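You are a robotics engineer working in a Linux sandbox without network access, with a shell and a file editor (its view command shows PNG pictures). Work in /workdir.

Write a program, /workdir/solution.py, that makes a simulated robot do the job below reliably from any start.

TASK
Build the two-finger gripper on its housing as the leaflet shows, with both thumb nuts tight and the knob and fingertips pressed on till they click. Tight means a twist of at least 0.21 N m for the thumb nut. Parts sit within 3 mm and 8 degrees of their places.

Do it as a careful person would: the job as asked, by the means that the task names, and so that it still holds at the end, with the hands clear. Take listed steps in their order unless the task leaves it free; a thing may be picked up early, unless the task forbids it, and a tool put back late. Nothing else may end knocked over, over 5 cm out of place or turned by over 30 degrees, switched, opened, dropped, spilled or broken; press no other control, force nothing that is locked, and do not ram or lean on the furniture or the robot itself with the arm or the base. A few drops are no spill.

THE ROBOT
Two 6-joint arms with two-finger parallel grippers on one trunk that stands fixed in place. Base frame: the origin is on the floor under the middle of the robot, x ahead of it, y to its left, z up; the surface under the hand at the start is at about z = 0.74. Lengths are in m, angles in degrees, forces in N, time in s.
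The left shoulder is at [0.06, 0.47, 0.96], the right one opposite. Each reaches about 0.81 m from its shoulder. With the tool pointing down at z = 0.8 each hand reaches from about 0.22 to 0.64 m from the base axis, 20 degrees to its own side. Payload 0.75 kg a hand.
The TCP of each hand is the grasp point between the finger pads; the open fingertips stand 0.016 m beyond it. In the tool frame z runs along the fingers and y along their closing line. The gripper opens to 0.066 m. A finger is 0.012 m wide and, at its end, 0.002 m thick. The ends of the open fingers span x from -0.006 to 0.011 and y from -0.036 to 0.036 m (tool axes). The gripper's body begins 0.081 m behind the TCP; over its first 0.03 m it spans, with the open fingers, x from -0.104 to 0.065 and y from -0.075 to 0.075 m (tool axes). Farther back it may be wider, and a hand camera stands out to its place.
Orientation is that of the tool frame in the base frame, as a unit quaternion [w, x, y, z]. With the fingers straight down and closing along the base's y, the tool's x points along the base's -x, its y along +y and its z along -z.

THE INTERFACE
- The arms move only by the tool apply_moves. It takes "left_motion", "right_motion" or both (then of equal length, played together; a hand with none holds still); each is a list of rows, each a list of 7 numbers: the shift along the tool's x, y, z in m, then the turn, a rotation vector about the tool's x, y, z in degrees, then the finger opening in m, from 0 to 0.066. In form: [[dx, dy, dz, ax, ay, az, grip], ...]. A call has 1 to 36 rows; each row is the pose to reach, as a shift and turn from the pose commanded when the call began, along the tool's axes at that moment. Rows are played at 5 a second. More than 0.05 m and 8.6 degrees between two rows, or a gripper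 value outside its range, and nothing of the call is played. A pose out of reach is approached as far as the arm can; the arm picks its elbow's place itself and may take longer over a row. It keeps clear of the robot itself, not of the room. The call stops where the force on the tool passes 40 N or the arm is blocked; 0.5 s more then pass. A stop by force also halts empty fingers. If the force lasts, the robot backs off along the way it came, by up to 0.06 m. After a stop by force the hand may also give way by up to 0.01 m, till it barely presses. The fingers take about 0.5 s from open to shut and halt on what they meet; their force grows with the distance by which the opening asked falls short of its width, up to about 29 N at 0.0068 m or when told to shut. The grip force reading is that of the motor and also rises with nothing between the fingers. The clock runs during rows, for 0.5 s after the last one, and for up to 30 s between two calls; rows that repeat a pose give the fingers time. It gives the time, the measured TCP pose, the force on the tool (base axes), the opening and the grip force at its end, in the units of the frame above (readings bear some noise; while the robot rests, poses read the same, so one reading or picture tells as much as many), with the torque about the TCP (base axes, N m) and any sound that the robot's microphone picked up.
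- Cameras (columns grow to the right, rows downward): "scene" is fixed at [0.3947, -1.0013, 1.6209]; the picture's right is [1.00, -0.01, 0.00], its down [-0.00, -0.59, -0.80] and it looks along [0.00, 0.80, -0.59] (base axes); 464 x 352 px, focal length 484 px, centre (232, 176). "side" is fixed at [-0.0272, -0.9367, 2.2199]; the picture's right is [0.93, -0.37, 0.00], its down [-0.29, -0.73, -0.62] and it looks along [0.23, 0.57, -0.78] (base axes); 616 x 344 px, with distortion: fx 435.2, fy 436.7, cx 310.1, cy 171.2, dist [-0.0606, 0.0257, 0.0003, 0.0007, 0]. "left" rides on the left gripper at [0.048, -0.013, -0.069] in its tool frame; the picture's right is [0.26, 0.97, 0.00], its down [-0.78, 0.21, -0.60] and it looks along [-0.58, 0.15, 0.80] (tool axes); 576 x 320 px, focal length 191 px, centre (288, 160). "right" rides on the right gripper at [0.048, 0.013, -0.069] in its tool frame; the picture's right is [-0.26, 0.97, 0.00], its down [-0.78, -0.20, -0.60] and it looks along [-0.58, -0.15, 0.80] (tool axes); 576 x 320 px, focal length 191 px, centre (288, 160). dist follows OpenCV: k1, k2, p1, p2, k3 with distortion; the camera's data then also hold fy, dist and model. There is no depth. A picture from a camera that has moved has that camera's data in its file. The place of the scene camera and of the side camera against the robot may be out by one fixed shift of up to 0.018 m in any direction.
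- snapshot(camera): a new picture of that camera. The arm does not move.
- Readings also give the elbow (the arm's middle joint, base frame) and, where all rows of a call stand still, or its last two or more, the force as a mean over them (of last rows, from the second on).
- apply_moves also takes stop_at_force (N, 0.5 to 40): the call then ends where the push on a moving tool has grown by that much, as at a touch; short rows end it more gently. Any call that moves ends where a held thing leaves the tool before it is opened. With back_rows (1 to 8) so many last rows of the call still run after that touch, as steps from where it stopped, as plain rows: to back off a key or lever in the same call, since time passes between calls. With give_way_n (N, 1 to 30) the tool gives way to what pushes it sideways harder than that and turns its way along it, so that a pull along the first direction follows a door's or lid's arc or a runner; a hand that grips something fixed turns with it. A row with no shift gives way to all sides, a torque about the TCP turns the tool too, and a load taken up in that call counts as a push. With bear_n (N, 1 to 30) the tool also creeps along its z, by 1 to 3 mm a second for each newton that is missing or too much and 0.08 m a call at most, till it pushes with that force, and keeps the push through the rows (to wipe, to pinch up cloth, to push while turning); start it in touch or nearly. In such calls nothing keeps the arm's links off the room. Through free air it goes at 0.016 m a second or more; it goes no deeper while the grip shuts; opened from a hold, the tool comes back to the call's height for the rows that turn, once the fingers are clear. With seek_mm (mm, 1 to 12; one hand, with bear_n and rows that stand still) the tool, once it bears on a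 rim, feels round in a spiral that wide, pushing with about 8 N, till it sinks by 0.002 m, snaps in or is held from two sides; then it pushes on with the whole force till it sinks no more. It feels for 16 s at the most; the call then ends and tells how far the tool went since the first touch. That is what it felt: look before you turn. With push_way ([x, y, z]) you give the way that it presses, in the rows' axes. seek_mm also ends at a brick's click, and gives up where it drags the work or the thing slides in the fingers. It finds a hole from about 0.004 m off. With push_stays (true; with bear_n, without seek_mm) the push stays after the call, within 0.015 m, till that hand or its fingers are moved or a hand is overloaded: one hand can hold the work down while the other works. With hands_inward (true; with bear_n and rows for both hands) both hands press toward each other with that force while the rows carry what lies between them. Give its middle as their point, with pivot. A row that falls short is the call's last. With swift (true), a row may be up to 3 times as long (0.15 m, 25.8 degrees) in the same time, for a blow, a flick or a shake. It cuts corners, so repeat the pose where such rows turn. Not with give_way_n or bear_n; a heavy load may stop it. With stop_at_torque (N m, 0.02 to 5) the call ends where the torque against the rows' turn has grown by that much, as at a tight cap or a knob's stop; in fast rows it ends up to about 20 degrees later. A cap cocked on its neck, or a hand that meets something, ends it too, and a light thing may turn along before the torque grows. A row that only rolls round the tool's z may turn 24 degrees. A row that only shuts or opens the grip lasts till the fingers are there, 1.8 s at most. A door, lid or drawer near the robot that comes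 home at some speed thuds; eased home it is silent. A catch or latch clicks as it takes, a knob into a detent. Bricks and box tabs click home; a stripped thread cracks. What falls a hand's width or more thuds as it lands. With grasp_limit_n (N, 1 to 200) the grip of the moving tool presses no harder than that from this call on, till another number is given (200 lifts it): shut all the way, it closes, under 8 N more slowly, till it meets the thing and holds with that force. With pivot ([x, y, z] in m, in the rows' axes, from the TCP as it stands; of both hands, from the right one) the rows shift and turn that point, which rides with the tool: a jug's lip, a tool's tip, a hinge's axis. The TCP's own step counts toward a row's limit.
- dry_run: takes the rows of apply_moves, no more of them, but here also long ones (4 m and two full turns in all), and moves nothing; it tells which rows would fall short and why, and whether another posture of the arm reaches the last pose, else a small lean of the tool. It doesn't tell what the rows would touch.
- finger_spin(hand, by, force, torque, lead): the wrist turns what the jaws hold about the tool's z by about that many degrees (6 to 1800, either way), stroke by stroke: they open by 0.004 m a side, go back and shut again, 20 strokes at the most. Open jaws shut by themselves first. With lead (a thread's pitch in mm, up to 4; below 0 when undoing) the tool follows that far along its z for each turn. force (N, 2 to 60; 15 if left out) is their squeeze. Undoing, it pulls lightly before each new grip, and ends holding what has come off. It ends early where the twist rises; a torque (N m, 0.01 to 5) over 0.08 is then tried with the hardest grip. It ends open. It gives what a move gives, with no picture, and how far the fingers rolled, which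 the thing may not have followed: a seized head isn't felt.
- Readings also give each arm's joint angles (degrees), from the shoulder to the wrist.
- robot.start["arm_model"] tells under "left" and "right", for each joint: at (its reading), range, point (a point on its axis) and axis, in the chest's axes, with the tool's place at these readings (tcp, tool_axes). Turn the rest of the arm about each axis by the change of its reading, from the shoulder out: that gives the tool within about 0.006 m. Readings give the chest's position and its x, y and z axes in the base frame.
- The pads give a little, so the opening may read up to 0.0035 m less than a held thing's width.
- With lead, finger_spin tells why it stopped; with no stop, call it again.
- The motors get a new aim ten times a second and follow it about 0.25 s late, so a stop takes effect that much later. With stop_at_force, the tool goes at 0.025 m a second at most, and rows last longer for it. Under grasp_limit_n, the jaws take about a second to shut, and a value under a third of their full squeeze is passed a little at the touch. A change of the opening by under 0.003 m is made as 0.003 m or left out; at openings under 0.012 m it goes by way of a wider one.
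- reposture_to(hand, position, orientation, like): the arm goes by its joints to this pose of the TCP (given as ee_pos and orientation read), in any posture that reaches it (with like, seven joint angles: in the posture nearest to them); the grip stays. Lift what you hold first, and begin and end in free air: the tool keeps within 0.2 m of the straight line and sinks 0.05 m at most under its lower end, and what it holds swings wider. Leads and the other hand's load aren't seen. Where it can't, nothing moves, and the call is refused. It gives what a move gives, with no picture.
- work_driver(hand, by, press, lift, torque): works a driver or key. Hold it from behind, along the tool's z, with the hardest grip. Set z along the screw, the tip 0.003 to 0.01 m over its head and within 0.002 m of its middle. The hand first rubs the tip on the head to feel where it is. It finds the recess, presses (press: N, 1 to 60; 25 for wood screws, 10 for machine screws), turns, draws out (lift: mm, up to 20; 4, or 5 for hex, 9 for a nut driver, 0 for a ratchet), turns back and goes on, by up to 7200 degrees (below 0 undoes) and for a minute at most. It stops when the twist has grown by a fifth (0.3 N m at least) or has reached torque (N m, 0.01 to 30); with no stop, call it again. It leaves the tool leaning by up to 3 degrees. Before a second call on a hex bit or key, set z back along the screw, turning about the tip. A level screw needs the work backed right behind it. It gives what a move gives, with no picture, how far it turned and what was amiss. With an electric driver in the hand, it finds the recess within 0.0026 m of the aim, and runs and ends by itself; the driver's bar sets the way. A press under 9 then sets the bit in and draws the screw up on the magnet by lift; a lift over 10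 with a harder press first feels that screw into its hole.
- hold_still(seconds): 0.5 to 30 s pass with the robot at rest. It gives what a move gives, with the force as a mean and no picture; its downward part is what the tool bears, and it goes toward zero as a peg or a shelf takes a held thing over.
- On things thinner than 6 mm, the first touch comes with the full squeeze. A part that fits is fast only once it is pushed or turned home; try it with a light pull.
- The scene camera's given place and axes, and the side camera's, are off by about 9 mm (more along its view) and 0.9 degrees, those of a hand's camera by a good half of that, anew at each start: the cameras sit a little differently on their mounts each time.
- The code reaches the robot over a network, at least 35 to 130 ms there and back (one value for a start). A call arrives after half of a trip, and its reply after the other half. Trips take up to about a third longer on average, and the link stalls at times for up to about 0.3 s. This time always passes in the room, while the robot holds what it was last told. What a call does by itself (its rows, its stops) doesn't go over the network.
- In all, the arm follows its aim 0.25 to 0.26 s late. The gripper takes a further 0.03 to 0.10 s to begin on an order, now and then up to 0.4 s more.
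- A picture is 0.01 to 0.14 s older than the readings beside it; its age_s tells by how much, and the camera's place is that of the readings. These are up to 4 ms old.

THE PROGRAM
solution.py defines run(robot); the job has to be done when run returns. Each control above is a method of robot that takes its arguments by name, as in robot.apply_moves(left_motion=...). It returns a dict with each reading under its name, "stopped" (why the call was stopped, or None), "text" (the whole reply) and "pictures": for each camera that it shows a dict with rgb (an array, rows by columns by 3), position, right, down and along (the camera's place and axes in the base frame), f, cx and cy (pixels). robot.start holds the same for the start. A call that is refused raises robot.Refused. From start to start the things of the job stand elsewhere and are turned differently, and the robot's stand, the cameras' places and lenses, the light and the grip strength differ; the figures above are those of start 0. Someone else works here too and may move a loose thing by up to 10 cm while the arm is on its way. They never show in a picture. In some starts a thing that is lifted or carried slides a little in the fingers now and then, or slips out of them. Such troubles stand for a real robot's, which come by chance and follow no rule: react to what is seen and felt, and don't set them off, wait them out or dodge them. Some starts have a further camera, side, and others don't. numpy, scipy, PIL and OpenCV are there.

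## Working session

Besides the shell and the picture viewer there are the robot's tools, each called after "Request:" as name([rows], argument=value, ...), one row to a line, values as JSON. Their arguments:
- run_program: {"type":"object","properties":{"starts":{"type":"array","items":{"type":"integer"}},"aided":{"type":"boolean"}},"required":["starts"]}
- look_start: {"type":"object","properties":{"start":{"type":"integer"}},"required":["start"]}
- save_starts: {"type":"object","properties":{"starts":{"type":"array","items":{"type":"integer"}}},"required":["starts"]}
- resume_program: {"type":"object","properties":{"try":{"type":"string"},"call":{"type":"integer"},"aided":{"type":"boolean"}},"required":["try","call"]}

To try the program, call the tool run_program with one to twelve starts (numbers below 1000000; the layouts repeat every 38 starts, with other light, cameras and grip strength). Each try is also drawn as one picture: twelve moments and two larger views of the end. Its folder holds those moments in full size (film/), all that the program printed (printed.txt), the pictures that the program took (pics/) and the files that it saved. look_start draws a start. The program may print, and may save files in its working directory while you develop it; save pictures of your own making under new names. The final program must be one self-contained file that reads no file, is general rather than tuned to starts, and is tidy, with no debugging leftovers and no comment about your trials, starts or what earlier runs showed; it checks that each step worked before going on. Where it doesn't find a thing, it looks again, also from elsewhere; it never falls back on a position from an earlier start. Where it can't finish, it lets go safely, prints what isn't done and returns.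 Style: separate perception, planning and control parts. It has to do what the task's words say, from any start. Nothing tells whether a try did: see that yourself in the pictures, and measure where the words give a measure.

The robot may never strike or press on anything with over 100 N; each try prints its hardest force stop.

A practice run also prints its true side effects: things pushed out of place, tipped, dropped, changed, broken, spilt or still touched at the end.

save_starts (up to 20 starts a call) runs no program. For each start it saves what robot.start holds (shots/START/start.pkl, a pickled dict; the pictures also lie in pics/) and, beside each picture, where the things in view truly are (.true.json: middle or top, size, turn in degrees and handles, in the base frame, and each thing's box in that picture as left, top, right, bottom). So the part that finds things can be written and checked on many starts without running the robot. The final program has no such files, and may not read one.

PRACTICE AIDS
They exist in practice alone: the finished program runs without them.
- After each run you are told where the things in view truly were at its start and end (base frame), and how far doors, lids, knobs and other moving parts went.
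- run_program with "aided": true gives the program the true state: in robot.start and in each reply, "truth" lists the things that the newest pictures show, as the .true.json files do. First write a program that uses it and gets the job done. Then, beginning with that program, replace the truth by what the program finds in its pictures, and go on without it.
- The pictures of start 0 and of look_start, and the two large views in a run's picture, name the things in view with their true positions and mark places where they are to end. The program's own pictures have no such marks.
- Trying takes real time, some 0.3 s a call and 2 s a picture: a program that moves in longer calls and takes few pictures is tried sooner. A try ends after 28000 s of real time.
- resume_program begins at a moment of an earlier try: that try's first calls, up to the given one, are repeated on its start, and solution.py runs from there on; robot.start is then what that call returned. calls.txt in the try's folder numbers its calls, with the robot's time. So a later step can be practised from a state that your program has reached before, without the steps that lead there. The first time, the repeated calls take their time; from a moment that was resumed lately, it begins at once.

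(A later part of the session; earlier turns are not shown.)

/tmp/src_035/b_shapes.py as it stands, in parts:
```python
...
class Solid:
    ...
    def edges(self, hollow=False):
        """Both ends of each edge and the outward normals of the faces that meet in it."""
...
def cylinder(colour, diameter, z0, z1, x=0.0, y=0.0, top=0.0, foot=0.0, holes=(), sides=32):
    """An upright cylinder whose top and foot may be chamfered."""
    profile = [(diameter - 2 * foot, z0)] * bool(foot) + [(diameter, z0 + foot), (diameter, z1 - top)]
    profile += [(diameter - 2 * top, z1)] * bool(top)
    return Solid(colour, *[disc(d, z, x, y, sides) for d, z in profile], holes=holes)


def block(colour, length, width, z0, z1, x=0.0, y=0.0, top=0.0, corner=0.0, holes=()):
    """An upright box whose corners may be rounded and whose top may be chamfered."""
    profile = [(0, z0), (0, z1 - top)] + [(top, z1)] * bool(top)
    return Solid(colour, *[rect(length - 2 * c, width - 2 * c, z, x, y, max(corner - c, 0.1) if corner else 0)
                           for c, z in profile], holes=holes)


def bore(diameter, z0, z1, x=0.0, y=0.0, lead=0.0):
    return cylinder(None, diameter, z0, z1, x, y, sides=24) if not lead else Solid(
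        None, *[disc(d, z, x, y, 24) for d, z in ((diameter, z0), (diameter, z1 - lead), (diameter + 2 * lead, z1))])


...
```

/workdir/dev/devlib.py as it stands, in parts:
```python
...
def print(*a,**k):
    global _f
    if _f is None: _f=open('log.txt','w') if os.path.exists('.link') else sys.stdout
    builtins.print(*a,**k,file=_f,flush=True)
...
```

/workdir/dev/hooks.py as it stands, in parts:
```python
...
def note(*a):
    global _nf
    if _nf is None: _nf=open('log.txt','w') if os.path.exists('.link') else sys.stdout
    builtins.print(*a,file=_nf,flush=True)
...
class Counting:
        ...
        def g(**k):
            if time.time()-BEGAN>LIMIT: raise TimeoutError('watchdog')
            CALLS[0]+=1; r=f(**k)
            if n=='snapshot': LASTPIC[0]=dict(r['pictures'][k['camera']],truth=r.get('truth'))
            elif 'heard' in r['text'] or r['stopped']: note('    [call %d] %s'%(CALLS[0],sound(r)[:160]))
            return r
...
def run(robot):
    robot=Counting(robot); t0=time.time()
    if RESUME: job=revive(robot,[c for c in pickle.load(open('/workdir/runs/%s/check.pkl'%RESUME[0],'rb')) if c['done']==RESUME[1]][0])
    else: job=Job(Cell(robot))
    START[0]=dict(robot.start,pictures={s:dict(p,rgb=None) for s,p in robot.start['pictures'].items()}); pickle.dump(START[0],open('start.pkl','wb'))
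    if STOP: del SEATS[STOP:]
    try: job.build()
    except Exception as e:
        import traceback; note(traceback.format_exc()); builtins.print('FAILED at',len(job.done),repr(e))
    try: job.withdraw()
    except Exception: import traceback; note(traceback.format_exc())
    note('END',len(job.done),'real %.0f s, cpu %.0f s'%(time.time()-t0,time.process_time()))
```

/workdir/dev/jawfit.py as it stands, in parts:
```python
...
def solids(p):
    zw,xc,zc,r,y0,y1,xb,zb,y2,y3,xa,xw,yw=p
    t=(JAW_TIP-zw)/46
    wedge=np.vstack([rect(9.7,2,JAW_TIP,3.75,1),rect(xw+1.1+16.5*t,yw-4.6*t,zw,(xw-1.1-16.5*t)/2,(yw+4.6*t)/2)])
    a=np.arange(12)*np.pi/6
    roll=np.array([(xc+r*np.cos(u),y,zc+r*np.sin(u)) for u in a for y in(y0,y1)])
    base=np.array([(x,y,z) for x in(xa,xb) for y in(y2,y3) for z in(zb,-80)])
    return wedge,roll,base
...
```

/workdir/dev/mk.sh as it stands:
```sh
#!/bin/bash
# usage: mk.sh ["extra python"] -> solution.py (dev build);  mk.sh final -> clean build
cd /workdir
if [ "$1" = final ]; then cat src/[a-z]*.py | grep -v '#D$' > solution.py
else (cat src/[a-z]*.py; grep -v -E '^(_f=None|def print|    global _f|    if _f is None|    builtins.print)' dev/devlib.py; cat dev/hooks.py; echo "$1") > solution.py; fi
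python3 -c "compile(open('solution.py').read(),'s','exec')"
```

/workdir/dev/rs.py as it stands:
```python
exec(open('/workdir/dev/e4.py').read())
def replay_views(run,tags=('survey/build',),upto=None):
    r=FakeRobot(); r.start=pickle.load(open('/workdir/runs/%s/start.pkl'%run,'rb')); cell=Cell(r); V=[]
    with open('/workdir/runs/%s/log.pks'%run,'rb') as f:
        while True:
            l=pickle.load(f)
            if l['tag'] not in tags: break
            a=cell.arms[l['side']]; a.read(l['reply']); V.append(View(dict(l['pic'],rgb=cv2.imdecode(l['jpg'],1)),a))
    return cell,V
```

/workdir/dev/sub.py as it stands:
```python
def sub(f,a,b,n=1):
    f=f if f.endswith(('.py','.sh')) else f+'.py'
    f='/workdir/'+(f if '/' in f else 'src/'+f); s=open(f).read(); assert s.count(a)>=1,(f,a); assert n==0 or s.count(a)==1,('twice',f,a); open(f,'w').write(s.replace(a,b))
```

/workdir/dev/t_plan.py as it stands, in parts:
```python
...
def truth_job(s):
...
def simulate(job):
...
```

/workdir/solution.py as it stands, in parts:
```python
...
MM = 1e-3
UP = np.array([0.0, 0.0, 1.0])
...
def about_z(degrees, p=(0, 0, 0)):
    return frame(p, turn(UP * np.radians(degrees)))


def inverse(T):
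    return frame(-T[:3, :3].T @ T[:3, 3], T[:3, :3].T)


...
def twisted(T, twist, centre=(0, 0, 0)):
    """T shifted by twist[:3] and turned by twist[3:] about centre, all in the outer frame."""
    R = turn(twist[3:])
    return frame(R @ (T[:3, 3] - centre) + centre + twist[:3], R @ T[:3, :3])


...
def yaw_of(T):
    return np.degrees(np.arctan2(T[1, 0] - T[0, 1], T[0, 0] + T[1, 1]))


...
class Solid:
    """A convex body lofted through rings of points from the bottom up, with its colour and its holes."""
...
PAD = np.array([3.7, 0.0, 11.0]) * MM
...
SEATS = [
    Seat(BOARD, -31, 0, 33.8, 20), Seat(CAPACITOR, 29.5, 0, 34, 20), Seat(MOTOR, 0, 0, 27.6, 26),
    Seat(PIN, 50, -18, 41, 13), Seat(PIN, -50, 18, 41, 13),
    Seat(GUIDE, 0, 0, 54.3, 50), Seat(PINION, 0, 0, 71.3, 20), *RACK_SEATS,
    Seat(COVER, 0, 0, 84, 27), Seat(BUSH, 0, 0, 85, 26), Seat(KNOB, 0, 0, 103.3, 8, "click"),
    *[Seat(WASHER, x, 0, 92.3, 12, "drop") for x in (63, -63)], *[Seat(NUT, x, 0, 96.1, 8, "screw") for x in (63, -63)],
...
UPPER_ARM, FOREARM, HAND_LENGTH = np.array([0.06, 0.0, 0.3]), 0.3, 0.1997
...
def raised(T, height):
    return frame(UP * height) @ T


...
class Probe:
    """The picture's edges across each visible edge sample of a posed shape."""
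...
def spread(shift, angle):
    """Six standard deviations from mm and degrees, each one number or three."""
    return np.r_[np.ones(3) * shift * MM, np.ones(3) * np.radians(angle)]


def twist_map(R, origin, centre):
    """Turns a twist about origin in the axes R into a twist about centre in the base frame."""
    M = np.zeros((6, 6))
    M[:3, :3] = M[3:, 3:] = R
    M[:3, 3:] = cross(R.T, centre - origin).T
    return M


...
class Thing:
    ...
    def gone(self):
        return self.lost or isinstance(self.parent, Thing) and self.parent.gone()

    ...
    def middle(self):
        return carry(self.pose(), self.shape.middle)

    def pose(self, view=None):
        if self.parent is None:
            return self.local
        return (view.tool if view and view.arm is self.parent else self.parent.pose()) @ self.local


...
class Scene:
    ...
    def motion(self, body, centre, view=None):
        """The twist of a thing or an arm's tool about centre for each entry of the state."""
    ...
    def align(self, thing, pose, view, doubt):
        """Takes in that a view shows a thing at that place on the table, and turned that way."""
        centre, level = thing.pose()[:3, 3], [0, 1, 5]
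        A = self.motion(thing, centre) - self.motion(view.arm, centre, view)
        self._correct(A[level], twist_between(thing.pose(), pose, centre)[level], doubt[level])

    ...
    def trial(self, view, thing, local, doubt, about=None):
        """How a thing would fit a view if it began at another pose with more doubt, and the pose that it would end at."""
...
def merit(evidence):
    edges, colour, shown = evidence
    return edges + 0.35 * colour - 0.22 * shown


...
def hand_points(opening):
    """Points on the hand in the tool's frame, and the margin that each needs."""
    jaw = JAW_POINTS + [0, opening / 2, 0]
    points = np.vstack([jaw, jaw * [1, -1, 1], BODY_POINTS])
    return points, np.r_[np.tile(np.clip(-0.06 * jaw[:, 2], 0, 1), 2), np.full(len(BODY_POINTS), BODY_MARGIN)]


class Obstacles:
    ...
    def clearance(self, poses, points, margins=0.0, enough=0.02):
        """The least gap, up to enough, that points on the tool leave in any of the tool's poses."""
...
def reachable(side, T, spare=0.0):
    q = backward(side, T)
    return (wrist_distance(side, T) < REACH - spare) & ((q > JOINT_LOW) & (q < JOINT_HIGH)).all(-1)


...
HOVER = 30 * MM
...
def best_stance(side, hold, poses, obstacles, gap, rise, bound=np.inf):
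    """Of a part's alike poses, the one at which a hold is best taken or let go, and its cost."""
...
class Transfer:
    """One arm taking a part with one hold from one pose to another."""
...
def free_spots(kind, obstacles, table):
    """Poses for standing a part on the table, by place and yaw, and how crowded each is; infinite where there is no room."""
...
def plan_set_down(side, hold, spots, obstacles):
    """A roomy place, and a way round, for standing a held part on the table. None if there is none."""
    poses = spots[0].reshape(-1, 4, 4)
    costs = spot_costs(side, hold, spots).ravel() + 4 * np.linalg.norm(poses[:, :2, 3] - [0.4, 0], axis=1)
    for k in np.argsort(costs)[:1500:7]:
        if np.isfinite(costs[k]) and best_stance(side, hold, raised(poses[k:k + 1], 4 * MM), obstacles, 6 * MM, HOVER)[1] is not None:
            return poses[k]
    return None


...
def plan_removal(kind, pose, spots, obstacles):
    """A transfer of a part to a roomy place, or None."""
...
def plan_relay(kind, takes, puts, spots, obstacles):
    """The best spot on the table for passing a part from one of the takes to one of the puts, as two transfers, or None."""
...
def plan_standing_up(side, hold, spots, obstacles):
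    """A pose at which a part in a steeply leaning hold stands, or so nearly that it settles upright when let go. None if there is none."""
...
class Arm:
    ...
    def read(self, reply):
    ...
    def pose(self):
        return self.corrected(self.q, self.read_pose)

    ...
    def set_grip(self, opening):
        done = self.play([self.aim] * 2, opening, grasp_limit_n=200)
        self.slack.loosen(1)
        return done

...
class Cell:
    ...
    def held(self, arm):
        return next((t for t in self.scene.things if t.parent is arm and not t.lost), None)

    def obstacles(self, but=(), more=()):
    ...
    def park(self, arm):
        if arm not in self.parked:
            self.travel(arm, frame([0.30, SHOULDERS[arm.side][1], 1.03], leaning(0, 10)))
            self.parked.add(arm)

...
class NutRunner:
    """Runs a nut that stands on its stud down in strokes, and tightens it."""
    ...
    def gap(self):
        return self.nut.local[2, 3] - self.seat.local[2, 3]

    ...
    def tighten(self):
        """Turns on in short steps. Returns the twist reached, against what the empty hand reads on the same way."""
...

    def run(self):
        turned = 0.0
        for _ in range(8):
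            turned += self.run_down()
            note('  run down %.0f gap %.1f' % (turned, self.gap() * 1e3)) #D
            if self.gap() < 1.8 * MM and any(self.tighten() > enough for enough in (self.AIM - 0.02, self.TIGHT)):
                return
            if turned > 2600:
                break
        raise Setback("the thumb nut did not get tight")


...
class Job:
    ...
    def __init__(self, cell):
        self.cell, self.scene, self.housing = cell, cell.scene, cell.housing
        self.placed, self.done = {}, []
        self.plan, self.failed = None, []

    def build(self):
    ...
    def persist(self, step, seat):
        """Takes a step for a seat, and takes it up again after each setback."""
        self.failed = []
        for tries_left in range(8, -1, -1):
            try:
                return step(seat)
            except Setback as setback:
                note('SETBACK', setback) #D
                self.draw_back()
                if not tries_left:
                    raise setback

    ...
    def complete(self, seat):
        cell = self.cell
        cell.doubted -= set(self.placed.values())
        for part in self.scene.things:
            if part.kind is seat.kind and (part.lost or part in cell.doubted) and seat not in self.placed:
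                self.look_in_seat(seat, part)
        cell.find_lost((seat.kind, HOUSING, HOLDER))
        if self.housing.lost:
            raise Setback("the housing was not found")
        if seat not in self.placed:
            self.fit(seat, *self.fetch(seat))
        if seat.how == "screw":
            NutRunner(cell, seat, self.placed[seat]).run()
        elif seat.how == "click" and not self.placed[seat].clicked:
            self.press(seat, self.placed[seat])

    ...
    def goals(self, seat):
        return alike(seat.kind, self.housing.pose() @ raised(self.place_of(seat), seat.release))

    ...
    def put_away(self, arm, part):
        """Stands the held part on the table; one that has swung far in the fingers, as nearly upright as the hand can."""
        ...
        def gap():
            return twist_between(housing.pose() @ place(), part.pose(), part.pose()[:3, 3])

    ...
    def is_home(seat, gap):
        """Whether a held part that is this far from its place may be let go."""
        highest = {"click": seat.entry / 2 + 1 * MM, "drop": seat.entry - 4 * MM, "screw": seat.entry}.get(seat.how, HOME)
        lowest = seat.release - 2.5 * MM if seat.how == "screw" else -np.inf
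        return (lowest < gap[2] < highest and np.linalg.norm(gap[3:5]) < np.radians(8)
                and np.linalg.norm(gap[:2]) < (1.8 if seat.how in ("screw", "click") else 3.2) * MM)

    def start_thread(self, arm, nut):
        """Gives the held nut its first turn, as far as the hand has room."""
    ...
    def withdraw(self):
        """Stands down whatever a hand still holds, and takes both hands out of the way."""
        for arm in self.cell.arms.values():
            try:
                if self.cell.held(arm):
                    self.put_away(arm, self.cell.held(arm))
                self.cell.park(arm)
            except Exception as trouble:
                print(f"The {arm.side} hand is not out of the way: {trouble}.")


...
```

```bash
cd /workdir && cat src/a_geometry.py src/b_shapes.py src/d_kinematics.py; sed -n 1,142p src/e_vision.py
```

```text
import copy
import functools

import cv2
import numpy as np
from scipy.spatial.transform import Rotation

MM = 1e-3
UP = np.array([0.0, 0.0, 1.0])


# ======================================================================================
# Geometry
# ======================================================================================

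def unit(v):
    v = np.asarray(v, float)
    return v / np.maximum(np.linalg.norm(v, axis=-1, keepdims=True), 1e-12)


def turn(vector):
    """Rotation matrix of a rotation vector in radians."""
    return cv2.Rodrigues(np.array(vector, float))[0]


def turn_of(R):
    return Rotation.from_matrix(R[:3, :3]).as_rotvec()


def frame(p=(0, 0, 0), R=None):
    T = np.eye(4)
    T[:3, 3] = p
    if R is not None:
        T[:3, :3] = R
    return T


def about_z(degrees, p=(0, 0, 0)):
    return frame(p, turn(UP * np.radians(degrees)))


def inverse(T):
    return frame(-T[:3, :3].T @ T[:3, 3], T[:3, :3].T)


def carry(T, points):
    return np.asarray(points, float) @ T[:3, :3].T + T[:3, 3]


def twisted(T, twist, centre=(0, 0, 0)):
    """T shifted by twist[:3] and turned by twist[3:] about centre, all in the outer frame."""
    R = turn(twist[3:])
    return frame(R @ (T[:3, 3] - centre) + centre + twist[:3], R @ T[:3, :3])


def twist_between(A, B, centre):
    """The twist about centre that takes A to B."""
    M = B @ inverse(A)
    return np.r_[carry(M, centre) - centre, turn_of(M)]


def yaw_of(T):
    return np.degrees(np.arctan2(T[1, 0] - T[0, 1], T[0, 0] + T[1, 1]))


def tilt_of(T):
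    return np.degrees(np.arccos(np.clip(T[2, 2], -1, 1)))


def wrap(degrees, period=360.0):
    return (degrees + period / 2) % period - period / 2


def cross(a, b):
    a, b = np.asarray(a), np.asarray(b)
    return np.stack([a[..., 1] * b[..., 2] - a[..., 2] * b[..., 1],
                     a[..., 2] * b[..., 0] - a[..., 0] * b[..., 2],
                     a[..., 0] * b[..., 1] - a[..., 1] * b[..., 0]], -1)


# ======================================================================================
# Solid models (sizes in mm)
# ======================================================================================

def disc(diameter, z, x=0.0, y=0.0, sides=32):
    a = np.arange(sides) * 2 * np.pi / sides
    r = diameter / 2 * (1 + (np.pi / sides) ** 2 / 3)
    return np.c_[x + r * np.cos(a), y + r * np.sin(a), np.full(sides, float(z))]


def rect(length, width, z, x=0.0, y=0.0, corner=0.0):
    points = []
    for k, (sx, sy) in enumerate(((1, 1), (-1, 1), (-1, -1), (1, -1))):
        for a in np.radians(90 * k + (np.linspace(0, 90, 5) if corner else np.zeros(1))):
            points.append([x + sx * (length / 2 - corner) + corner * np.cos(a),
                           y + sy * (width / 2 - corner) + corner * np.sin(a), z])
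    return np.array(points)


class Solid:
    """A convex body lofted through rings of points from the bottom up, with its colour and its holes."""

    def __init__(self, colour, *rings, holes=()):
        self.colour = colour
        self.rings = np.array(rings, float) * MM
        self.holes = holes
        a, b = self.rings[:-1], self.rings[1:]
        self.sides = unit(cross(np.roll(b, -1, 1) - a, b - np.roll(a, -1, 1)))
        self.caps = [sign * unit(cross(r, np.roll(r, -1, 0)).sum(0))
                     for sign, r in ((-1, self.rings[0]), (1, self.rings[-1]))]
        self.corners = self.rings.reshape(-1, 3)
        self.middle = (self.corners.min(0) + self.corners.max(0)) / 2
        self.radius = np.linalg.norm(self.corners - self.middle, axis=1).max()
        self.normals = np.vstack([self.sides.reshape(-1, 3)] + self.caps)
        self.offsets = (self.corners @ self.normals.T).max(0)

    def moved(self, T):
        return Solid(self.colour, *carry(T, self.rings) / MM, holes=[hole.moved(T) for hole in self.holes])

    def edges(self, hollow=False):
        """Both ends of each edge and the outward normals of the faces that meet in it."""
        rings, count = self.rings, self.rings.shape[1]
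        sides = -self.sides if hollow else self.sides
        faces = np.concatenate([np.tile(self.caps[0], (1, count, 1)), sides, np.tile(self.caps[1], (1, count, 1))])
        level = rings, np.roll(rings, -1, 1), faces[:-1], faces[1:]
        rising = rings[:-1], rings[1:], sides, np.roll(sides, 1, 1)
        return [np.vstack([a.reshape(-1, 3), b.reshape(-1, 3)]) for a, b in zip(level, rising)]

    def span(self, origin, ways, grow=0.0):
        """Where the rays origin + t * ways enter and leave the body, and the face that they enter by."""
        rate = ways @ self.normals.T
        rate[np.abs(rate) < 1e-12] = 1e-12
        t = (self.offsets + grow - self.normals @ origin) / rate
        entries = np.where(rate < 0, t, -np.inf)
        return entries.max(1), np.where(rate > 0, t, np.inf).min(1), entries.argmax(1)


class Shape:
    """Several solids as one rigid thing, with sample points along all its edges."""

    def __init__(self, *solids, spacing=1.5, marked=None):
        """marked picks, from the samples' places in mm, those that pictures are to be searched for."""
        self.solids = solids
        groups = [(s.edges(), k) for k, s in enumerate(solids)]
        groups += [(h.edges(hollow=True), k) for k, s in enumerate(solids) for h in s.holes]
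        a, b, n1, n2 = (np.vstack([g[i] for g, _ in groups]) for i in range(4))
        owner = np.concatenate([np.full(len(g[0]), k) for g, k in groups])
        length = np.linalg.norm(b - a, axis=1)
        counts = np.maximum(np.round(length / (spacing * MM)), 1).astype(int)
        edge = np.repeat(np.arange(len(a)), counts)
        along = np.concatenate([(np.arange(n) + 0.5) / n for n in counts])
        self.steps = ((b - a) / counts[:, None])[edge]
        self.points = a[edge] + (b - a)[edge] * along[:, None]
        self.n1, self.n2, self.owner = n1[edge], n2[edge], owner[edge]
        self.crease = (self.n1 * self.n2).sum(1) < np.cos(np.radians(28))
        self.marked = marked(*(self.points / MM).T) if marked else np.ones(len(self.points), bool)
        self.corners = np.vstack([s.corners for s in solids])
        self.low, self.high = self.corners.min(0), self.corners.max(0)
        self.middle = (self.low + self.high) / 2
        self.radius = np.linalg.norm(self.corners - self.middle, axis=1).max()

    def outline(self, eye):
        """Which samples lie on a silhouette or on a crease that faces the eye, and which on a silhouette."""
        rays = self.points - eye
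        front1, front2 = (rays * self.n1).sum(1) < 0, (rays * self.n2).sum(1) < 0
        return (front1 ^ front2) | (self.crease & (front1 | front2)), front1 ^ front2

    def surface(self, eye, count):
        """About count points of the surface, evenly spread as the eye sees it, their colours and the solid angle of each."""
        ahead = unit(self.middle - eye)
        across = unit(cross(ahead, np.eye(3)[np.abs(ahead).argmin()]))
        axes = np.array([across, cross(ahead, across)])
        flat = (self.corners - eye) @ axes.T / np.maximum((self.corners - eye) @ ahead, 0.01)[:, None]
        pitch = np.sqrt(np.ptp(flat, axis=0).prod() / count / 2)
        grid = np.meshgrid(*[np.arange(a + pitch / 2, b, pitch) for a, b in zip(flat.min(0), flat.max(0))])
        ways = ahead + np.stack(grid, -1).reshape(-1, 2) @ axes
        depth, owner = np.full(len(ways), np.inf), np.full(len(ways), -1)
        for k, solid in enumerate(self.solids):
            enter, leave, _ = solid.span(eye, ways)
            hit = (enter < leave) & (enter < depth)
            depth[hit], owner[hit] = enter[hit], k
            for hole in solid.holes:
                first, last, _ = hole.span(eye, ways, 0.15 * MM)
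                owner[hit & (first <= enter) & (last >= enter)] = -1
        return (eye + ways * np.minimum(depth, 9)[:, None])[owner >= 0], [self.solids[k].colour for k in owner[owner >= 0]], pitch ** 2

    def hides(self, eye, points, grow=-0.15 * MM):
        """Which points this shape hides from the eye (both in the shape's frame)."""
        hidden = np.zeros(len(points), bool)
        ways = points - eye
        far = np.linalg.norm(ways, axis=1)
        ways = ways / far[:, None]
        for solid in self.solids:
            offset = solid.middle - eye
            depth, reach = ways @ offset, solid.radius + abs(grow)
            near = np.flatnonzero(~hidden & (offset @ offset - depth ** 2 < reach ** 2) & (depth - reach < far))
            if not len(near):
                continue
            enter, leave, _ = solid.span(eye, ways[near], grow)
            leave = np.minimum(leave, far[near])
            hit = (enter < leave) & (leave > 0)
            near, enter, leave = near[hit], enter[hit], leave[hit]
            solid_there = np.ones(len(near), bool)
            for hole in solid.holes if len(near) else ():
                first, last, _ = hole.span(eye, ways[near], 0.15 * MM)
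                solid_there &= ~((first <= enter) & (last >= leave))
            hidden[near[solid_there]] = True
        return hidden


def cylinder(colour, diameter, z0, z1, x=0.0, y=0.0, top=0.0, foot=0.0, holes=(), sides=32):
    """An upright cylinder whose top and foot may be chamfered."""
    profile = [(diameter - 2 * foot, z0)] * bool(foot) + [(diameter, z0 + foot), (diameter, z1 - top)]
    profile += [(diameter - 2 * top, z1)] * bool(top)
    return Solid(colour, *[disc(d, z, x, y, sides) for d, z in profile], holes=holes)


def block(colour, length, width, z0, z1, x=0.0, y=0.0, top=0.0, corner=0.0, holes=()):
    """An upright box whose corners may be rounded and whose top may be chamfered."""
    profile = [(0, z0), (0, z1 - top)] + [(top, z1)] * bool(top)
    return Solid(colour, *[rect(length - 2 * c, width - 2 * c, z, x, y, max(corner - c, 0.1) if corner else 0)
                           for c, z in profile], holes=holes)


def bore(diameter, z0, z1, x=0.0, y=0.0, lead=0.0):
    return cylinder(None, diameter, z0, z1, x, y, sides=24) if not lead else Solid(
        None, *[disc(d, z, x, y, 24) for d, z in ((diameter, z0), (diameter, z1 - lead), (diameter + 2 * lead, z1))])


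def slot(length, width, z0, z1, x=0.0, y=0.0, lead=0.0):
    return Solid(None, *[rect(length + 2 * c, width + 2 * c, z, x, y)
                         for c, z in [(0, z0), (0, z1 - lead)] + [(lead, z1)] * bool(lead)])


# ======================================================================================
# Kinematics (joint angles in degrees, signed alike for both arms)
# ======================================================================================

TABLE = 0.74
SHOULDERS = {"left": np.array([0.06, 0.47, 0.96]), "right": np.array([0.06, -0.47, 0.96])}
UPPER_ARM, FOREARM, HAND_LENGTH = np.array([0.06, 0.0, 0.3]), 0.3, 0.1997
JOINT_LOW = np.array([-110.0, -95.0, 11.3, -165.0, 15.0, -170.0])
JOINT_HIGH = np.array([110.0, 67.0, 170.0, 165.0, 122.0, 170.0])
TOOL_DOWN = np.diag([-1.0, 1.0, -1.0])
FULL_OPENING = 0.066


def axis_turn(axis, degrees):
    a = np.radians(degrees)
    R = np.zeros(np.shape(a) + (3, 3))
    i, j = (axis + 1) % 3, (axis + 2) % 3
    R[..., axis, axis] = 1
    R[..., i, i] = R[..., j, j] = np.cos(a)
    R[..., j, i] = np.sin(a)
    R[..., i, j] = -np.sin(a)
    return R


def chain(side, q):
    """The tool's pose, and a point and the direction of each joint's axis. q may hold many postures."""
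    q = np.asarray(q, float)
    R, p = np.eye(3), np.broadcast_to(SHOULDERS[side], q.shape[:-1] + (3,))
    points, axes = [], []
    for k, (axis, link) in enumerate(zip((2, 1, 1, 2, 1, 2), (0 * UP, UPPER_ARM, FOREARM * UP, 0 * UP, 0 * UP, HAND_LENGTH * UP))):
        R = R @ axis_turn(axis, q[..., k])
        points.append(p)
        axes.append(R[..., axis])
        p = p + R @ link
    T = np.zeros(q.shape[:-1] + (4, 4))
    T[..., :3, :3], T[..., :3, 3], T[..., 3, 3] = R, p, 1
    return T, np.stack(points, -2), np.stack(axes, -2)


def forward(side, q):
    return chain(side, q)[0]


def jacobian(side, q, centre):
    """Twist of the tool about centre for each radian of each joint."""
    _, points, axes = chain(side, q)
    return np.hstack([cross(axes, centre - points), axes]).T


def wrist_distance(side, T):
    return np.linalg.norm(T[..., :3, 3] - HAND_LENGTH * T[..., :3, 2] - SHOULDERS[side], axis=-1)


def backward(side, T):
    """Joint angles for a tool pose, elbow up. Out of reach, the arm stretches toward it."""
    w = T[..., :3, 3] - HAND_LENGTH * T[..., :3, 2] - SHOULDERS[side]
    upper, kink = np.linalg.norm(UPPER_ARM), np.arctan2(UPPER_ARM[0], UPPER_ARM[2])
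    bend = np.arccos(np.clip(((w ** 2).sum(-1) - upper ** 2 - FOREARM ** 2) / (2 * upper * FOREARM), -1, 1))
    waist = np.degrees(np.arctan2(w[..., 1], w[..., 0]))
    shoulder = np.degrees(np.arctan2(np.hypot(w[..., 0], w[..., 1]), w[..., 2]) - kink
                          - np.arctan2(FOREARM * np.sin(bend), upper + FOREARM * np.cos(bend)))
    elbow = np.degrees(bend + kink)
    M = np.swapaxes(axis_turn(2, waist) @ axis_turn(1, shoulder + elbow), -1, -2) @ T[..., :3, :3]
    wrist = np.degrees([np.arctan2(M[..., 1, 2], M[..., 0, 2]), np.arccos(np.clip(M[..., 2, 2], -1, 1)),
                        np.arctan2(M[..., 2, 1], -M[..., 2, 0])])
    return np.stack([waist, shoulder, elbow, *wrist], -1)


def leaning(heading, lean):
    """Orientation of a tool that points down and leans toward a heading; its fingers close level."""
    return axis_turn(2, heading) @ axis_turn(1, -np.asarray(lean, float)) @ TOOL_DOWN


def raised(T, height):
    return frame(UP * height) @ T


# ======================================================================================
# Perception: pictures and edges
# ======================================================================================

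def picture_pose(picture):
    u, _, v = np.linalg.svd(np.array([picture["right"], picture["down"], picture["along"]], float).T)
    return frame(picture["position"], u @ v)


def packed(values):
    """A picture of values between -8 and 8, in a form that takes little room."""
    return (np.asarray(values, np.float32) * 4000).astype(np.int16)


def sample(image, pixels, border=cv2.BORDER_CONSTANT):
    """The values of a packed picture at these pixels."""
    return cv2.remap(image, pixels.astype(np.float32), None, cv2.INTER_LINEAR, borderMode=border) / np.float32(4000)


class View:
    """One picture of a hand camera, with the arm's readings and the camera's best known pose."""

    def __init__(self, picture, arm):
        self.arm, self.q, self.opening, self.read_pose = arm, arm.q.copy(), arm.opening, arm.read_pose
        self.rgb = np.asarray(picture["rgb"])[..., :3]
        self.size = np.array(self.rgb.shape[1::-1])
        self.focal, self.centre = picture["f"], np.array([picture["cx"], picture["cy"]]) - 0.5
        white = max(float(np.percentile(self.rgb[::4, ::4].max(2), 85)), 40.0)
        self.tones = packed(cv2.GaussianBlur((self.rgb.astype(np.float32) * (0.9 / white)) ** 0.6, (0, 0), 0.6))
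        self.refresh()

    def refresh(self, tool=None):
        self.tool = self.arm.corrected(self.q, self.read_pose) if tool is None else tool
        self.T = self.tool @ self.arm.mount
        self.eye = self.T[:3, 3]

    def project(self, points):
        P = (points - self.eye) @ self.T[:3, :3]
        return P[..., :2] / np.maximum(P[..., 2:], 1e-3) * self.focal + self.centre

    def contains(self, pixels, margin=3):
        return ((pixels > margin) & (pixels < self.size - 1 - margin)).all(-1)

    def rays(self, pixels):
        flat = (np.asarray(pixels, float) - self.centre) / self.focal
        return np.concatenate([flat, np.ones(flat.shape[:-1] + (1,))], -1) @ self.T[:3, :3].T

    def on_level(self, pixels, z):
        rays = self.rays(pixels)
        return self.eye + rays * ((z - self.eye[2]) / np.minimum(rays[..., 2:], -1e-3))

    def jaws(self):
        return [(JAW, self.tool @ about_z(0, (0, self.opening / 2, 0))),
                (OTHER_JAW, self.tool @ about_z(0, (0, -self.opening / 2, 0)))]


def hidden_by(eye, points, bodies, grow):
    """Which points are hidden from the eye by one of the bodies, each a shape and its pose."""
    hidden = np.zeros(len(points), bool)
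    if not len(points):
        return hidden
    ways = unit(points - eye)
    axis = unit(ways.mean(0))
    spread, far = np.arccos(np.clip((ways @ axis).min(), -1, 1)), np.linalg.norm(points - eye, axis=1).max()
    for shape, T in bodies:
        offset = carry(T, shape.middle) - eye
        distance, radius = np.linalg.norm(offset), shape.radius + grow
        if distance > radius and (distance - radius > far or np.arccos(np.clip(offset @ axis / distance, -1, 1))
                                  > spread + np.arcsin(radius / distance)):
            continue
        back, open_ = inverse(T), np.flatnonzero(~hidden)
        hidden[open_] = shape.hides(carry(back, eye), carry(back, points[open_]), grow)
    return hidden


def visible_samples(view, shape, T, bodies):
    """The edge samples of a shape that show in a view."""
    eye = carry(inverse(T), view.eye)
    chosen = np.flatnonzero(shape.outline(eye)[0] & shape.marked)
    chosen = chosen[view.contains(view.project(carry(T, shape.points[chosen])))]
    chosen = chosen[~shape.hides(eye, shape.points[chosen])]
    return chosen[~hidden_by(view.eye, carry(T, shape.points[chosen]), bodies, 0.6 * MM)]


class Probe:
    """The picture's edges across each visible edge sample of a posed shape."""

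    FAINT = 0.022

    def __init__(self, view, shape, T, chosen, reach):
        self.chosen = chosen
        self.points = carry(T, shape.points[chosen])
        self.pixels = view.project(self.points)
        along = (view.project(self.points + 0.01 * shape.steps[chosen] @ T[:3, :3].T) - self.pixels) * 100
        self.weights = np.minimum(np.linalg.norm(along, axis=1) / 2.5, 1)
        along = unit(along)
        self.across = np.c_[-along[:, 1], along[:, 0]]
        P = (self.points - view.eye) @ view.T[:3, :3]
        slope = np.c_[self.across, -(self.across * P[:, :2]).sum(1) / P[:, 2]] * (view.focal / P[:, 2:])
        self.slope = slope @ view.T[:3, :3].T
        offsets = np.arange(-reach - 1, reach + 1.01, 0.5)
        lines = self.pixels[:, None] + self.across[:, None] * offsets[:, None]
        profile = sum(sample(view.tones, lines + k * along[:, None], cv2.BORDER_REPLICATE) for k in (-0.8, 0, 0.8)) / 3
        change = np.linalg.norm(profile[:, 2:] - profile[:, :-2], axis=2)
        before, at, after = change[:, :-2], change[:, 1:-1], change[:, 2:]
        peaks = np.where((at > before) & (at >= after), at, 0)
        best = np.argsort(-peaks, 1)[:, :4]
        before, at, after, peaks = (np.take_along_axis(a, best, 1) for a in (before, at, after, peaks))
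        self.found = offsets[2:-2][best] + (peaks > 0) * 0.25 * (before - after) / np.minimum(before - 2 * at + after, -1e-9)
        self.strength = peaks ** 2 / (peaks ** 2 + self.FAINT ** 2) * np.minimum(1, 1.5 * peaks / (peaks[:, :1] + 1e-6))

    def rates(self, centre):
        """Pixels that each sample moves across its edge for a twist of the shape about centre."""
        return np.c_[self.slope, cross(self.points - centre, self.slope)]

    def match(self, shift, sigma):
        """For samples moved by shift: where their edges lie, and how far that is trusted."""
        likely = self.strength * np.exp(-0.5 * ((self.found - shift[:, None]) / sigma) ** 2)
        total = likely.sum(1)
        return ((likely * self.found).sum(1) / (total + 1e-9),
                self.weights * (self.strength * likely).sum(1) / (total + 0.15))


# ======================================================================================
# Perception: one filter for the arms' calibration and the poses of all things
# ======================================================================================

def spread(shift, angle):
    """Six standard deviations from mm and degrees, each one number or three."""
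    return np.r_[np.ones(3) * shift * MM, np.ones(3) * np.radians(angle)]


def twist_map(R, origin, centre):
    """Turns a twist about origin in the axes R into a twist about centre in the base frame."""
    M = np.zeros((6, 6))
    M[:3, :3] = M[3:, 3:] = R
    M[:3, 3:] = cross(R.T, centre - origin).T
    return M
```

```bash
cd /workdir && cat > /tmp/ed.py <<'EOF'
exec(open('dev/sub.py').read())
sub('a_geometry','''import copy
''','''"""Builds the two-finger gripper on its housing, part by part in the leaflet's order.

Models:      the parts, their seats, the hand and the arm's kinematics.
Perception:  the hand cameras find the parts by colour and edges; one filter keeps their poses and the arms' errors.
Planning:    holds, routes, places on the table and the strokes for the nuts.
Control:     the arms, and the job, which checks each step and takes it up again after a setback.

Lengths are in m and angles in degrees unless noted; a pose is a 4 x 4 matrix, a twist a shift and a turn in radians.
"""
import copy
''')
s=open('src/b_shapes.py').read()
s=s[:s.index('def bore')]+'''def bore(diameter, z0, z1, x=0.0, y=0.0):
    return cylinder(None, diameter, z0, z1, x, y, sides=24)


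def slot(length, width, z0, z1, x=0.0, y=0.0):
    return block(None, length, width, z0, z1, x, y)
'''
s=s.replace('''        groups = [(s.edges(), k) for k, s in enumerate(solids)]
        groups += [(h.edges(hollow=True), k) for k, s in enumerate(solids) for h in s.holes]
        a, b, n1, n2 = (np.vstack([g[i] for g, _ in groups]) for i in range(4))
        owner = np.concatenate([np.full(len(g[0]), k) for g, k in groups])
''','''        groups = [s.edges() for s in solids] + [h.edges(hollow=True) for s in solids for h in s.holes]
        a, b, n1, n2 = (np.vstack(column) for column in zip(*groups))
''').replace("self.n1, self.n2, self.owner = n1[edge], n2[edge], owner[edge]","self.n1, self.n2 = n1[edge], n2[edge]")
open('src/b_shapes.py','w').write(s)
sub('e_vision','''    spread, far = np.arccos''','''    cone, far = np.arccos''')
sub('e_vision','''> spread + np.arcsin''','''> cone + np.arcsin''')
sub('e_vision','''        self.chosen = chosen
''','')
sub('j_job','''        lowest = seat.release - 2.5 * MM if seat.how == "screw" else -np.inf
        return (lowest < gap[2] < highest and np.linalg.norm(gap[3:5]) < np.radians(8)
                and np.linalg.norm(gap[:2]) < (1.8 if seat.how in ("screw", "click") else 3.2) * MM)
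''','''        lowest = seat.release - 2.5 * MM if seat.how == "screw" else -np.inf
        may_miss = seat.how == "click" or seat.how == "screw" and gap[2] > seat.entry - 1.3 * MM
        return (lowest < gap[2] < highest and np.linalg.norm(gap[3:5]) < np.radians(8)
                and np.linalg.norm(gap[:2]) < (1.8 if may_miss else 3.2) * MM)
''')
sub('j_job','''    def run(self):
        turned = 0.0
''','''    def run(self):
        """Returns the twist at which the nut was left."""
        turned = 0.0
''')
sub('j_job','''            if self.gap() < 1.8 * MM and any(self.tighten() > enough for enough in (self.AIM - 0.02, self.TIGHT)):
                return
''','''            for enough in (self.AIM - 0.02, self.TIGHT) if self.gap() < 1.8 * MM else ():
                twist = self.tighten()
                if twist > enough:
                    return twist
''')
sub('j_job','''            NutRunner(cell, seat, self.placed[seat]).run()
''','''            self.twists.append(NutRunner(cell, seat, self.placed[seat]).run())
''')
sub('j_job','''        self.placed, self.done = {}, []
''','''        self.placed, self.done, self.twists = {}, [], []
''')
sub('j_job','''                note('SETBACK', setback) #D
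''','''                note('SETBACK', setback) #D
                print(f"Setback with the {seat.kind.name}: {setback}.")
''')
sub('j_job','''                    self.put_away(arm, self.cell.held(arm))
                self.cell.park(arm)
''','''                    self.put_away(arm, self.cell.held(arm))
                elif arm.grip < arm.opening - 3 * MM:
                    arm.set_grip(arm.opening + 10 * MM)
                self.cell.park(arm)
''')
sub('j_job','''        job.build()
    except Exception as trouble:
        left = ", ".join(seat.kind.name for seat in SEATS[len(job.done):])
        print(f"Not finished: {trouble}. Still to be fitted: {left or 'nothing'}.")
''','''        job.build()
        print("The gripper is built; the thumb nuts took {:.2f} and {:.2f} N m.".format(*job.twists))
    except Exception as trouble:
        left = ", ".join(seat.kind.name for seat in SEATS[len(job.done):])
        print(f"Not finished: {trouble}. Still to be done: {left or 'the last check of the fingertips'}.")
''')
EOF
python3 /tmp/ed.py; grep -n "\.owner\|\.chosen" src/*.py dev/devlib.py dev/hooks.py | head; dev/mk.sh final; wc solution.py; awk 'length>130' solution.py | wc -l;  awk 'length>130{print FILENAME":"FNR": "length}' src/*.py | grep -v xxxx | wc -l; python3 dev/lint.py all | head -30
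```

```text
  2704  16946 136652 solution.py
20
28
unused local outline in tooth
unused local z in tooth
unused local k in genexpr
unused local arm in enter
unused local growth in plan_route
unused local enough in plan_route
unused local height in plan_route
unused local pull in plan_route
unused local cants in holds_of
unused local skews in holds_of
unused local spots in plan_righting
unused local pose in genexpr
unused local way in sweep_poses
unused local drift in line
unused local still in trim
unused local obstacles in let_go
unknown attrs ['AIM', 'DOUBT', 'FAINT', 'GAP', 'JOINT_DOUBT', 'JOINT_DRIFT', 'JOINT_FLEX', 'Refused', 'SCALES', 'STIFFNESS', 'TIGHT', 'TREMOR', 'TREMOR_TRAVEL', 'apply_moves', 'as_matrix', 'as_quat', 'as_rotvec', 'cache', 'from_matrix', 'from_quat', 'reposture_to', 'snapshot']
```

```bash
cd /workdir && awk 'length>130 && !/#D$/{print FILENAME":"FNR": "$0}' src/*.py
```

```text
src/b_shapes.py:105:         return (eye + ways * np.minimum(depth, 9)[:, None])[owner >= 0], [self.solids[k].colour for k in owner[owner >= 0]], pitch ** 2
src/c_hand.py:11: JAW_ROOT = ((-80, -23, 16, 6, 29), (-53, -23, 23.8, 6, 31), (-46.5, -23, 25.5, 6, 31), (-40, -22, 23.5, 6, 31), (-33, -19, 15, 5.5, 29))
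src/c_parts.py:43: CAPACITOR = Kind("capacitor", 0, [cylinder("navy", 15.4, 0, 31.5, top=0.7, foot=0.5, sides=24), cylinder("steel", 12, 31, 31.7, sides=24)],
src/c_parts.py:49:     block("white", 150, 56, 0, 28.9, corner=4, holes=[slot(78.7, 46.8, 16.8, 28.9), bore(8.4, 0, 28.9, 63), bore(8.4, 0, 28.9, -63)]),
src/c_parts.py:80: UNSEEN = Shape(block("white", 600, 1300, 0, 108, 480), Solid("white", rect(200, 900, 0, 680), rect(50, 900, 270, 755)), spacing=200)
src/d_kinematics.py:32:     for k, (axis, link) in enumerate(zip((2, 1, 1, 2, 1, 2), (0 * UP, UPPER_ARM, FOREARM * UP, 0 * UP, 0 * UP, HAND_LENGTH * UP))):
src/e_vision.py:218:         F[thing.slot] = twist_map(base[:3, :3].T, 0 * UP, 0 * UP) @ (self.motion(thing, pose[:3, 3]) - self.motion(parent, pose[:3, 3]))
src/e_vision.py:311:                         probes[k] = Probe(view, shapes[k], pose, chosen[::2] if sigma > 2 and len(chosen) > 150 else chosen, reach)
src/e_vision.py:389:             fit, slid = self.trial(view, part, twisted(local, np.r_[drop * MM * down, 0, np.radians(swing), 0], PAD), swinging, pads)
src/f_finding.py:157:             results += [(merit(evidence[:, k]), yaw, about + shifts[k], evidence[:, k]) for k in np.argsort(-merit(evidence))[:count]]
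src/f_finding.py:293:             if washer.lost and all(t is holder or t.gone() or np.linalg.norm(t.middle() - place) > 0.015 for t in self.scene.things):
src/f_finding.py:314:                     self.scene.align(housing, seen.pose @ about_z(180 * round(yaw_of(inverse(pose) @ seen.pose) / 180)), view, spread(4, 2))
src/g_planning2.py:131:         if np.isfinite(costs[k]) and best_stance(side, hold, raised(poses[k:k + 1], 4 * MM), obstacles, 6 * MM, HOVER)[1] is not None:
src/g_planning2.py:202:     return plan_relay(kind, takes, [Transfer(hold.cost, puts[0].side, hold, goals[0], goals[0]) for hold in far], spots, obstacles)
src/g_planning2.py:220:     """A pose at which a part in a steeply leaning hold stands, or so nearly that it settles upright when let go. None if there is none."""
src/g_planning2.py:233:     ends = [Transfer(hold.cost, side, hold, pose, plan_standing_up(side, hold, spots, obstacles)) for hold in holds for side in SHOULDERS]
src/j_job.py:371:                     plan = plan_removal(other.kind, other.pose(), free_spots(other.kind, kept, self.scene.table), cell.obstacles([other]))
src/j_job.py:523:         return reachable(arm.side, tool, -2 * MM) and self.cell.obstacles().clearance(tool, *hand_points(arm.opening + 2 * MM)) > -2 * MM
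src/j_job.py:540:             if not reachable(arm.side, np.array([tool, raised(tool, HOVER)])).all() or obstacles.clearance(tool, *outline) < 1.5 * MM:
src/j_job.py:548:         """Makes sure by sight that a part sits in its place: from where the hand that let it go is, and if need be from elsewhere."""
```

```bash
cd /workdir && cat > /tmp/ed.py <<'EOF'
exec(open('dev/sub.py').read())
sub('b_shapes','''        return (eye + ways * np.minimum(depth, 9)[:, None])[owner >= 0], [self.solids[k].colour for k in owner[owner >= 0]], pitch ** 2''',
'''        met = owner >= 0
        return eye + ways[met] * depth[met, None], [self.solids[k].colour for k in owner[met]], pitch ** 2''')
sub('c_hand','''(-46.5, -23, 25.5, 6, 31), (-40,''','''(-46.5, -23, 25.5, 6, 31),
            (-40,''')
sub('c_parts','''foot=0.5, sides=24), cylinder("steel", 12,''','''foot=0.5, sides=24),
                                  cylinder("steel", 12,''')
sub('c_parts','''corner=4, holes=[slot(78.7, 46.8, 16.8, 28.9), bore''','''corner=4, holes=[
        slot(78.7, 46.8, 16.8, 28.9), bore''')
sub('c_parts','''0, 108, 480), Solid(''','''0, 108, 480),
               Solid(''')
sub('d_kinematics','''    points, axes = [], []
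    for k, (axis, link) in enumerate(zip((2, 1, 1, 2, 1, 2), (0 * UP, UPPER_ARM, FOREARM * UP, 0 * UP, 0 * UP, HAND_LENGTH * UP))):''','''    points, axes, links = [], [], (0 * UP, UPPER_ARM, FOREARM * UP, 0 * UP, 0 * UP, HAND_LENGTH * UP)
    for k, (axis, link) in enumerate(zip((2, 1, 1, 2, 1, 2), links)):''')
sub('e_vision','''        F[thing.slot] = twist_map(base[:3, :3].T, 0 * UP, 0 * UP) @ (self.motion(thing, pose[:3, 3]) - self.motion(parent, pose[:3, 3]))''','''        relative = self.motion(thing, pose[:3, 3]) - self.motion(parent, pose[:3, 3])
        F[thing.slot] = twist_map(base[:3, :3].T, 0 * UP, 0 * UP) @ relative''')
sub('e_vision','''                        probes[k] = Probe(view, shapes[k], pose, chosen[::2] if sigma > 2 and len(chosen) > 150 else chosen, reach)''','''                        stride = 2 if sigma > 2 and len(chosen) > 150 else 1
                        probes[k] = Probe(view, shapes[k], pose, chosen[::stride], reach)''')
sub('e_vision','''            fit, slid = self.trial(view, part, twisted(local, np.r_[drop * MM * down, 0, np.radians(swing), 0], PAD), swinging, pads)''','''            guess = twisted(local, np.r_[drop * MM * down, 0, np.radians(swing), 0], PAD)
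            fit, slid = self.trial(view, part, guess, swinging, pads)''')
sub('f_finding','''            results += [(merit(evidence[:, k]), yaw, about + shifts[k], evidence[:, k]) for k in np.argsort(-merit(evidence))[:count]]''','''            merits = merit(evidence)
            results += [(merits[k], yaw, about + shifts[k], evidence[:, k]) for k in np.argsort(-merits)[:count]]''')
sub('f_finding','''            if washer.lost and all(t is holder or t.gone() or np.linalg.norm(t.middle() - place) > 0.015 for t in self.scene.things):''','''            free = all(t is holder or t.gone() or np.linalg.norm(t.middle() - place) > 0.015 for t in self.scene.things)
            if washer.lost and free:''')
sub('f_finding','''                    self.scene.align(housing, seen.pose @ about_z(180 * round(yaw_of(inverse(pose) @ seen.pose) / 180)), view, spread(4, 2))''','''                    half_turns = round(yaw_of(inverse(pose) @ seen.pose) / 180)
                    self.scene.align(housing, seen.pose @ about_z(180 * half_turns), view, spread(4, 2))''')
sub('g_planning2','''    for k in np.argsort(costs)[:1500:7]:
        if np.isfinite(costs[k]) and best_stance(side, hold, raised(poses[k:k + 1], 4 * MM), obstacles, 6 * MM, HOVER)[1] is not None:''','''    for k in [k for k in np.argsort(costs)[:1500:7] if np.isfinite(costs[k])]:
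        if best_stance(side, hold, raised(poses[k:k + 1], 4 * MM), obstacles, 6 * MM, HOVER)[1] is not None:''')
sub('g_planning2','''    return plan_relay(kind, takes, [Transfer(hold.cost, puts[0].side, hold, goals[0], goals[0]) for hold in far], spots, obstacles)''','''    puts = [Transfer(hold.cost, puts[0].side, hold, goals[0], goals[0]) for hold in far]
    return plan_relay(kind, takes, puts, spots, obstacles)''')
sub('g_planning2','''"""A pose at which a part in a steeply leaning hold stands, or so nearly that it settles upright when let go. None if there is none."""''','''"""A pose at which a part in a steeply leaning hold stands, or so nearly that it settles upright when let go, or None."""''')
sub('g_planning2','''plan_standing_up(side, hold, spots, obstacles)) for hold in holds''','''plan_standing_up(side, hold, spots, obstacles))
            for hold in holds''')
sub('j_job','''                    plan = plan_removal(other.kind, other.pose(), free_spots(other.kind, kept, self.scene.table), cell.obstacles([other]))''','''                    spots = free_spots(other.kind, kept, self.scene.table)
                    plan = plan_removal(other.kind, other.pose(), spots, cell.obstacles([other]))''')
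sub('j_job','''        return reachable(arm.side, tool, -2 * MM) and self.cell.obstacles().clearance(tool, *hand_points(arm.opening + 2 * MM)) > -2 * MM''','''        room = self.cell.obstacles().clearance(tool, *hand_points(arm.opening + 2 * MM))
        return reachable(arm.side, tool, -2 * MM) and room > -2 * MM''')
sub('j_job','''            if not reachable(arm.side, np.array([tool, raised(tool, HOVER)])).all() or obstacles.clearance(tool, *outline) < 1.5 * MM:''','''            in_reach = reachable(arm.side, np.array([tool, raised(tool, HOVER)])).all()
            if not in_reach or obstacles.clearance(tool, *outline) < 1.5 * MM:''')
sub('j_job','''"""Makes sure by sight that a part sits in its place: from where the hand that let it go is, and if need be from elsewhere."""''','''"""Makes sure by sight that a part sits in its place: from the hand that let it go, and if need be from elsewhere."""''')
EOF
python3 /tmp/ed.py; dev/mk.sh; python3 - <<'EOF'
import re
exec(open('/workdir/dev/t_plan.py').read().split("\nif __name__")[0].split("\nfor s in")[0])
job=truth_job(3); print(simulate(job))
EOF
tail -5 dev/t_plan.py | cut -c1-200; head -20 dev/t_reg.py | cut -c1-200; dev/mk.sh final; awk 'length>130' solution.py | wc -l; grep -n -i -E "note\(|#D|start [0-9]|trial|run [0-9]|pickle|open\(" solution.py | head
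```

```text
['mv rack r22 c6', 'Nr15:88', 'gertip r36 c14']
        else: out.append('LOOP')
    return out
if __name__=='__main__':
  for r in sys.argv[1:]:
    t0=time.time(); o=simulate(truth_job(int(r)) if r.isdigit() else job_at(r,0)); print(r,'%.0fs'%(time.time()-t0),'; '.join(o))
exec(open('/workdir/dev/rs.py').read())
note=lambda *a:builtins.print('    ',*a)
for run in sys.argv[1:]:
    cell,V=replay_views(run); V=V[:26]; sv=Survey(cell.scene); sv.add(V); t0=time.time(); sc=cell.scene; H=cell.housing; ok=sv.locate(H); qs=[sv.quality]
    for arm in sc.arms:
        vs=sorted([v for v in V if v.arm is arm and v.contains(v.project(H.middle()),40)],key=lambda v:np.linalg.norm(v.eye-H.middle()))[:3]
        sv.clues=[c for c in sv.clues if c.view not in vs]; sv.calibrate(H,vs)
    sv.lay_out(H); un=[]
    for t in [t for t in sc.things if t.lost]:
        f=sv.candidates(t,WHOLE_TABLE)
        if f and f[0].certain: sv.enter(t,f[0]); qs.append(sv.quality)
        if t.lost: un.append(t.kind.name)
    err=[]
    for t in truth(int(run.split('start')[1])):
        if t['name'] in TK and TK[t['name']] is not WASHER:
            d=min([np.linalg.norm((x.pose()-tpose(t))[:2,3]) for x in sc.things if x.kind is TK[t['name']] and not x.lost]+[1]); err.append((round(d*1e3),t['name']))
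    print(run,ok,np.array(sc.table)*1e3,'minq %.2f'%min(qs),un,sorted(err)[-3:],'%.0fs'%(time.time()-t0))
0
839:    def trial(self, view, thing, local, doubt, about=None):
854:        steady, local = self.trial(view, part, part.local, sinking, pads)
865:            fit, slid = self.trial(view, part, guess, swinging, pads)
878:        steady = self.trial(view, thing, thing.local, 0 * doubt)[0]
883:            if self.trial(view, thing, thing.local, 0 * doubt)[0].quality < max(steady.quality + 0.08, thing.least):
```

```bash
cd /workdir && sed -i 's/def trial(/def try_pose(/; s/self\.trial(/self.try_pose(/g' src/e_vision.py && grep -n "trial" src/*.py; dev/mk.sh && timeout 500 python3 dev/t_reg.py 031_start6 031_start25 2>&1 | tail -6; dev/mk.sh final; awk 'length>130' solution.py; rm -rf /tmp/src_036; cp -r src /tmp/src_036; cp solution.py /tmp/final_036.py
```

```text
       aligned False [ 19.42 -27.19   0.     0.     0.    32.75]
031_start6 True [ 216.  800. -588.  740.] minq 0.69 ['finger', 'finger'] [(9, 'toothed rack'), (1000, 'gripper finger'), (1000, 'gripper finger')] 92s
       aligned True [-1.06  2.2   0.    0.    0.    0.39]
031_start25 True [ 200.  800. -592.  740.] minq 0.59 ['pinion', 'rack'] [(4, 'rack guide'), (335, 'toothed rack'), (1000, 'pinion')] 147s
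```

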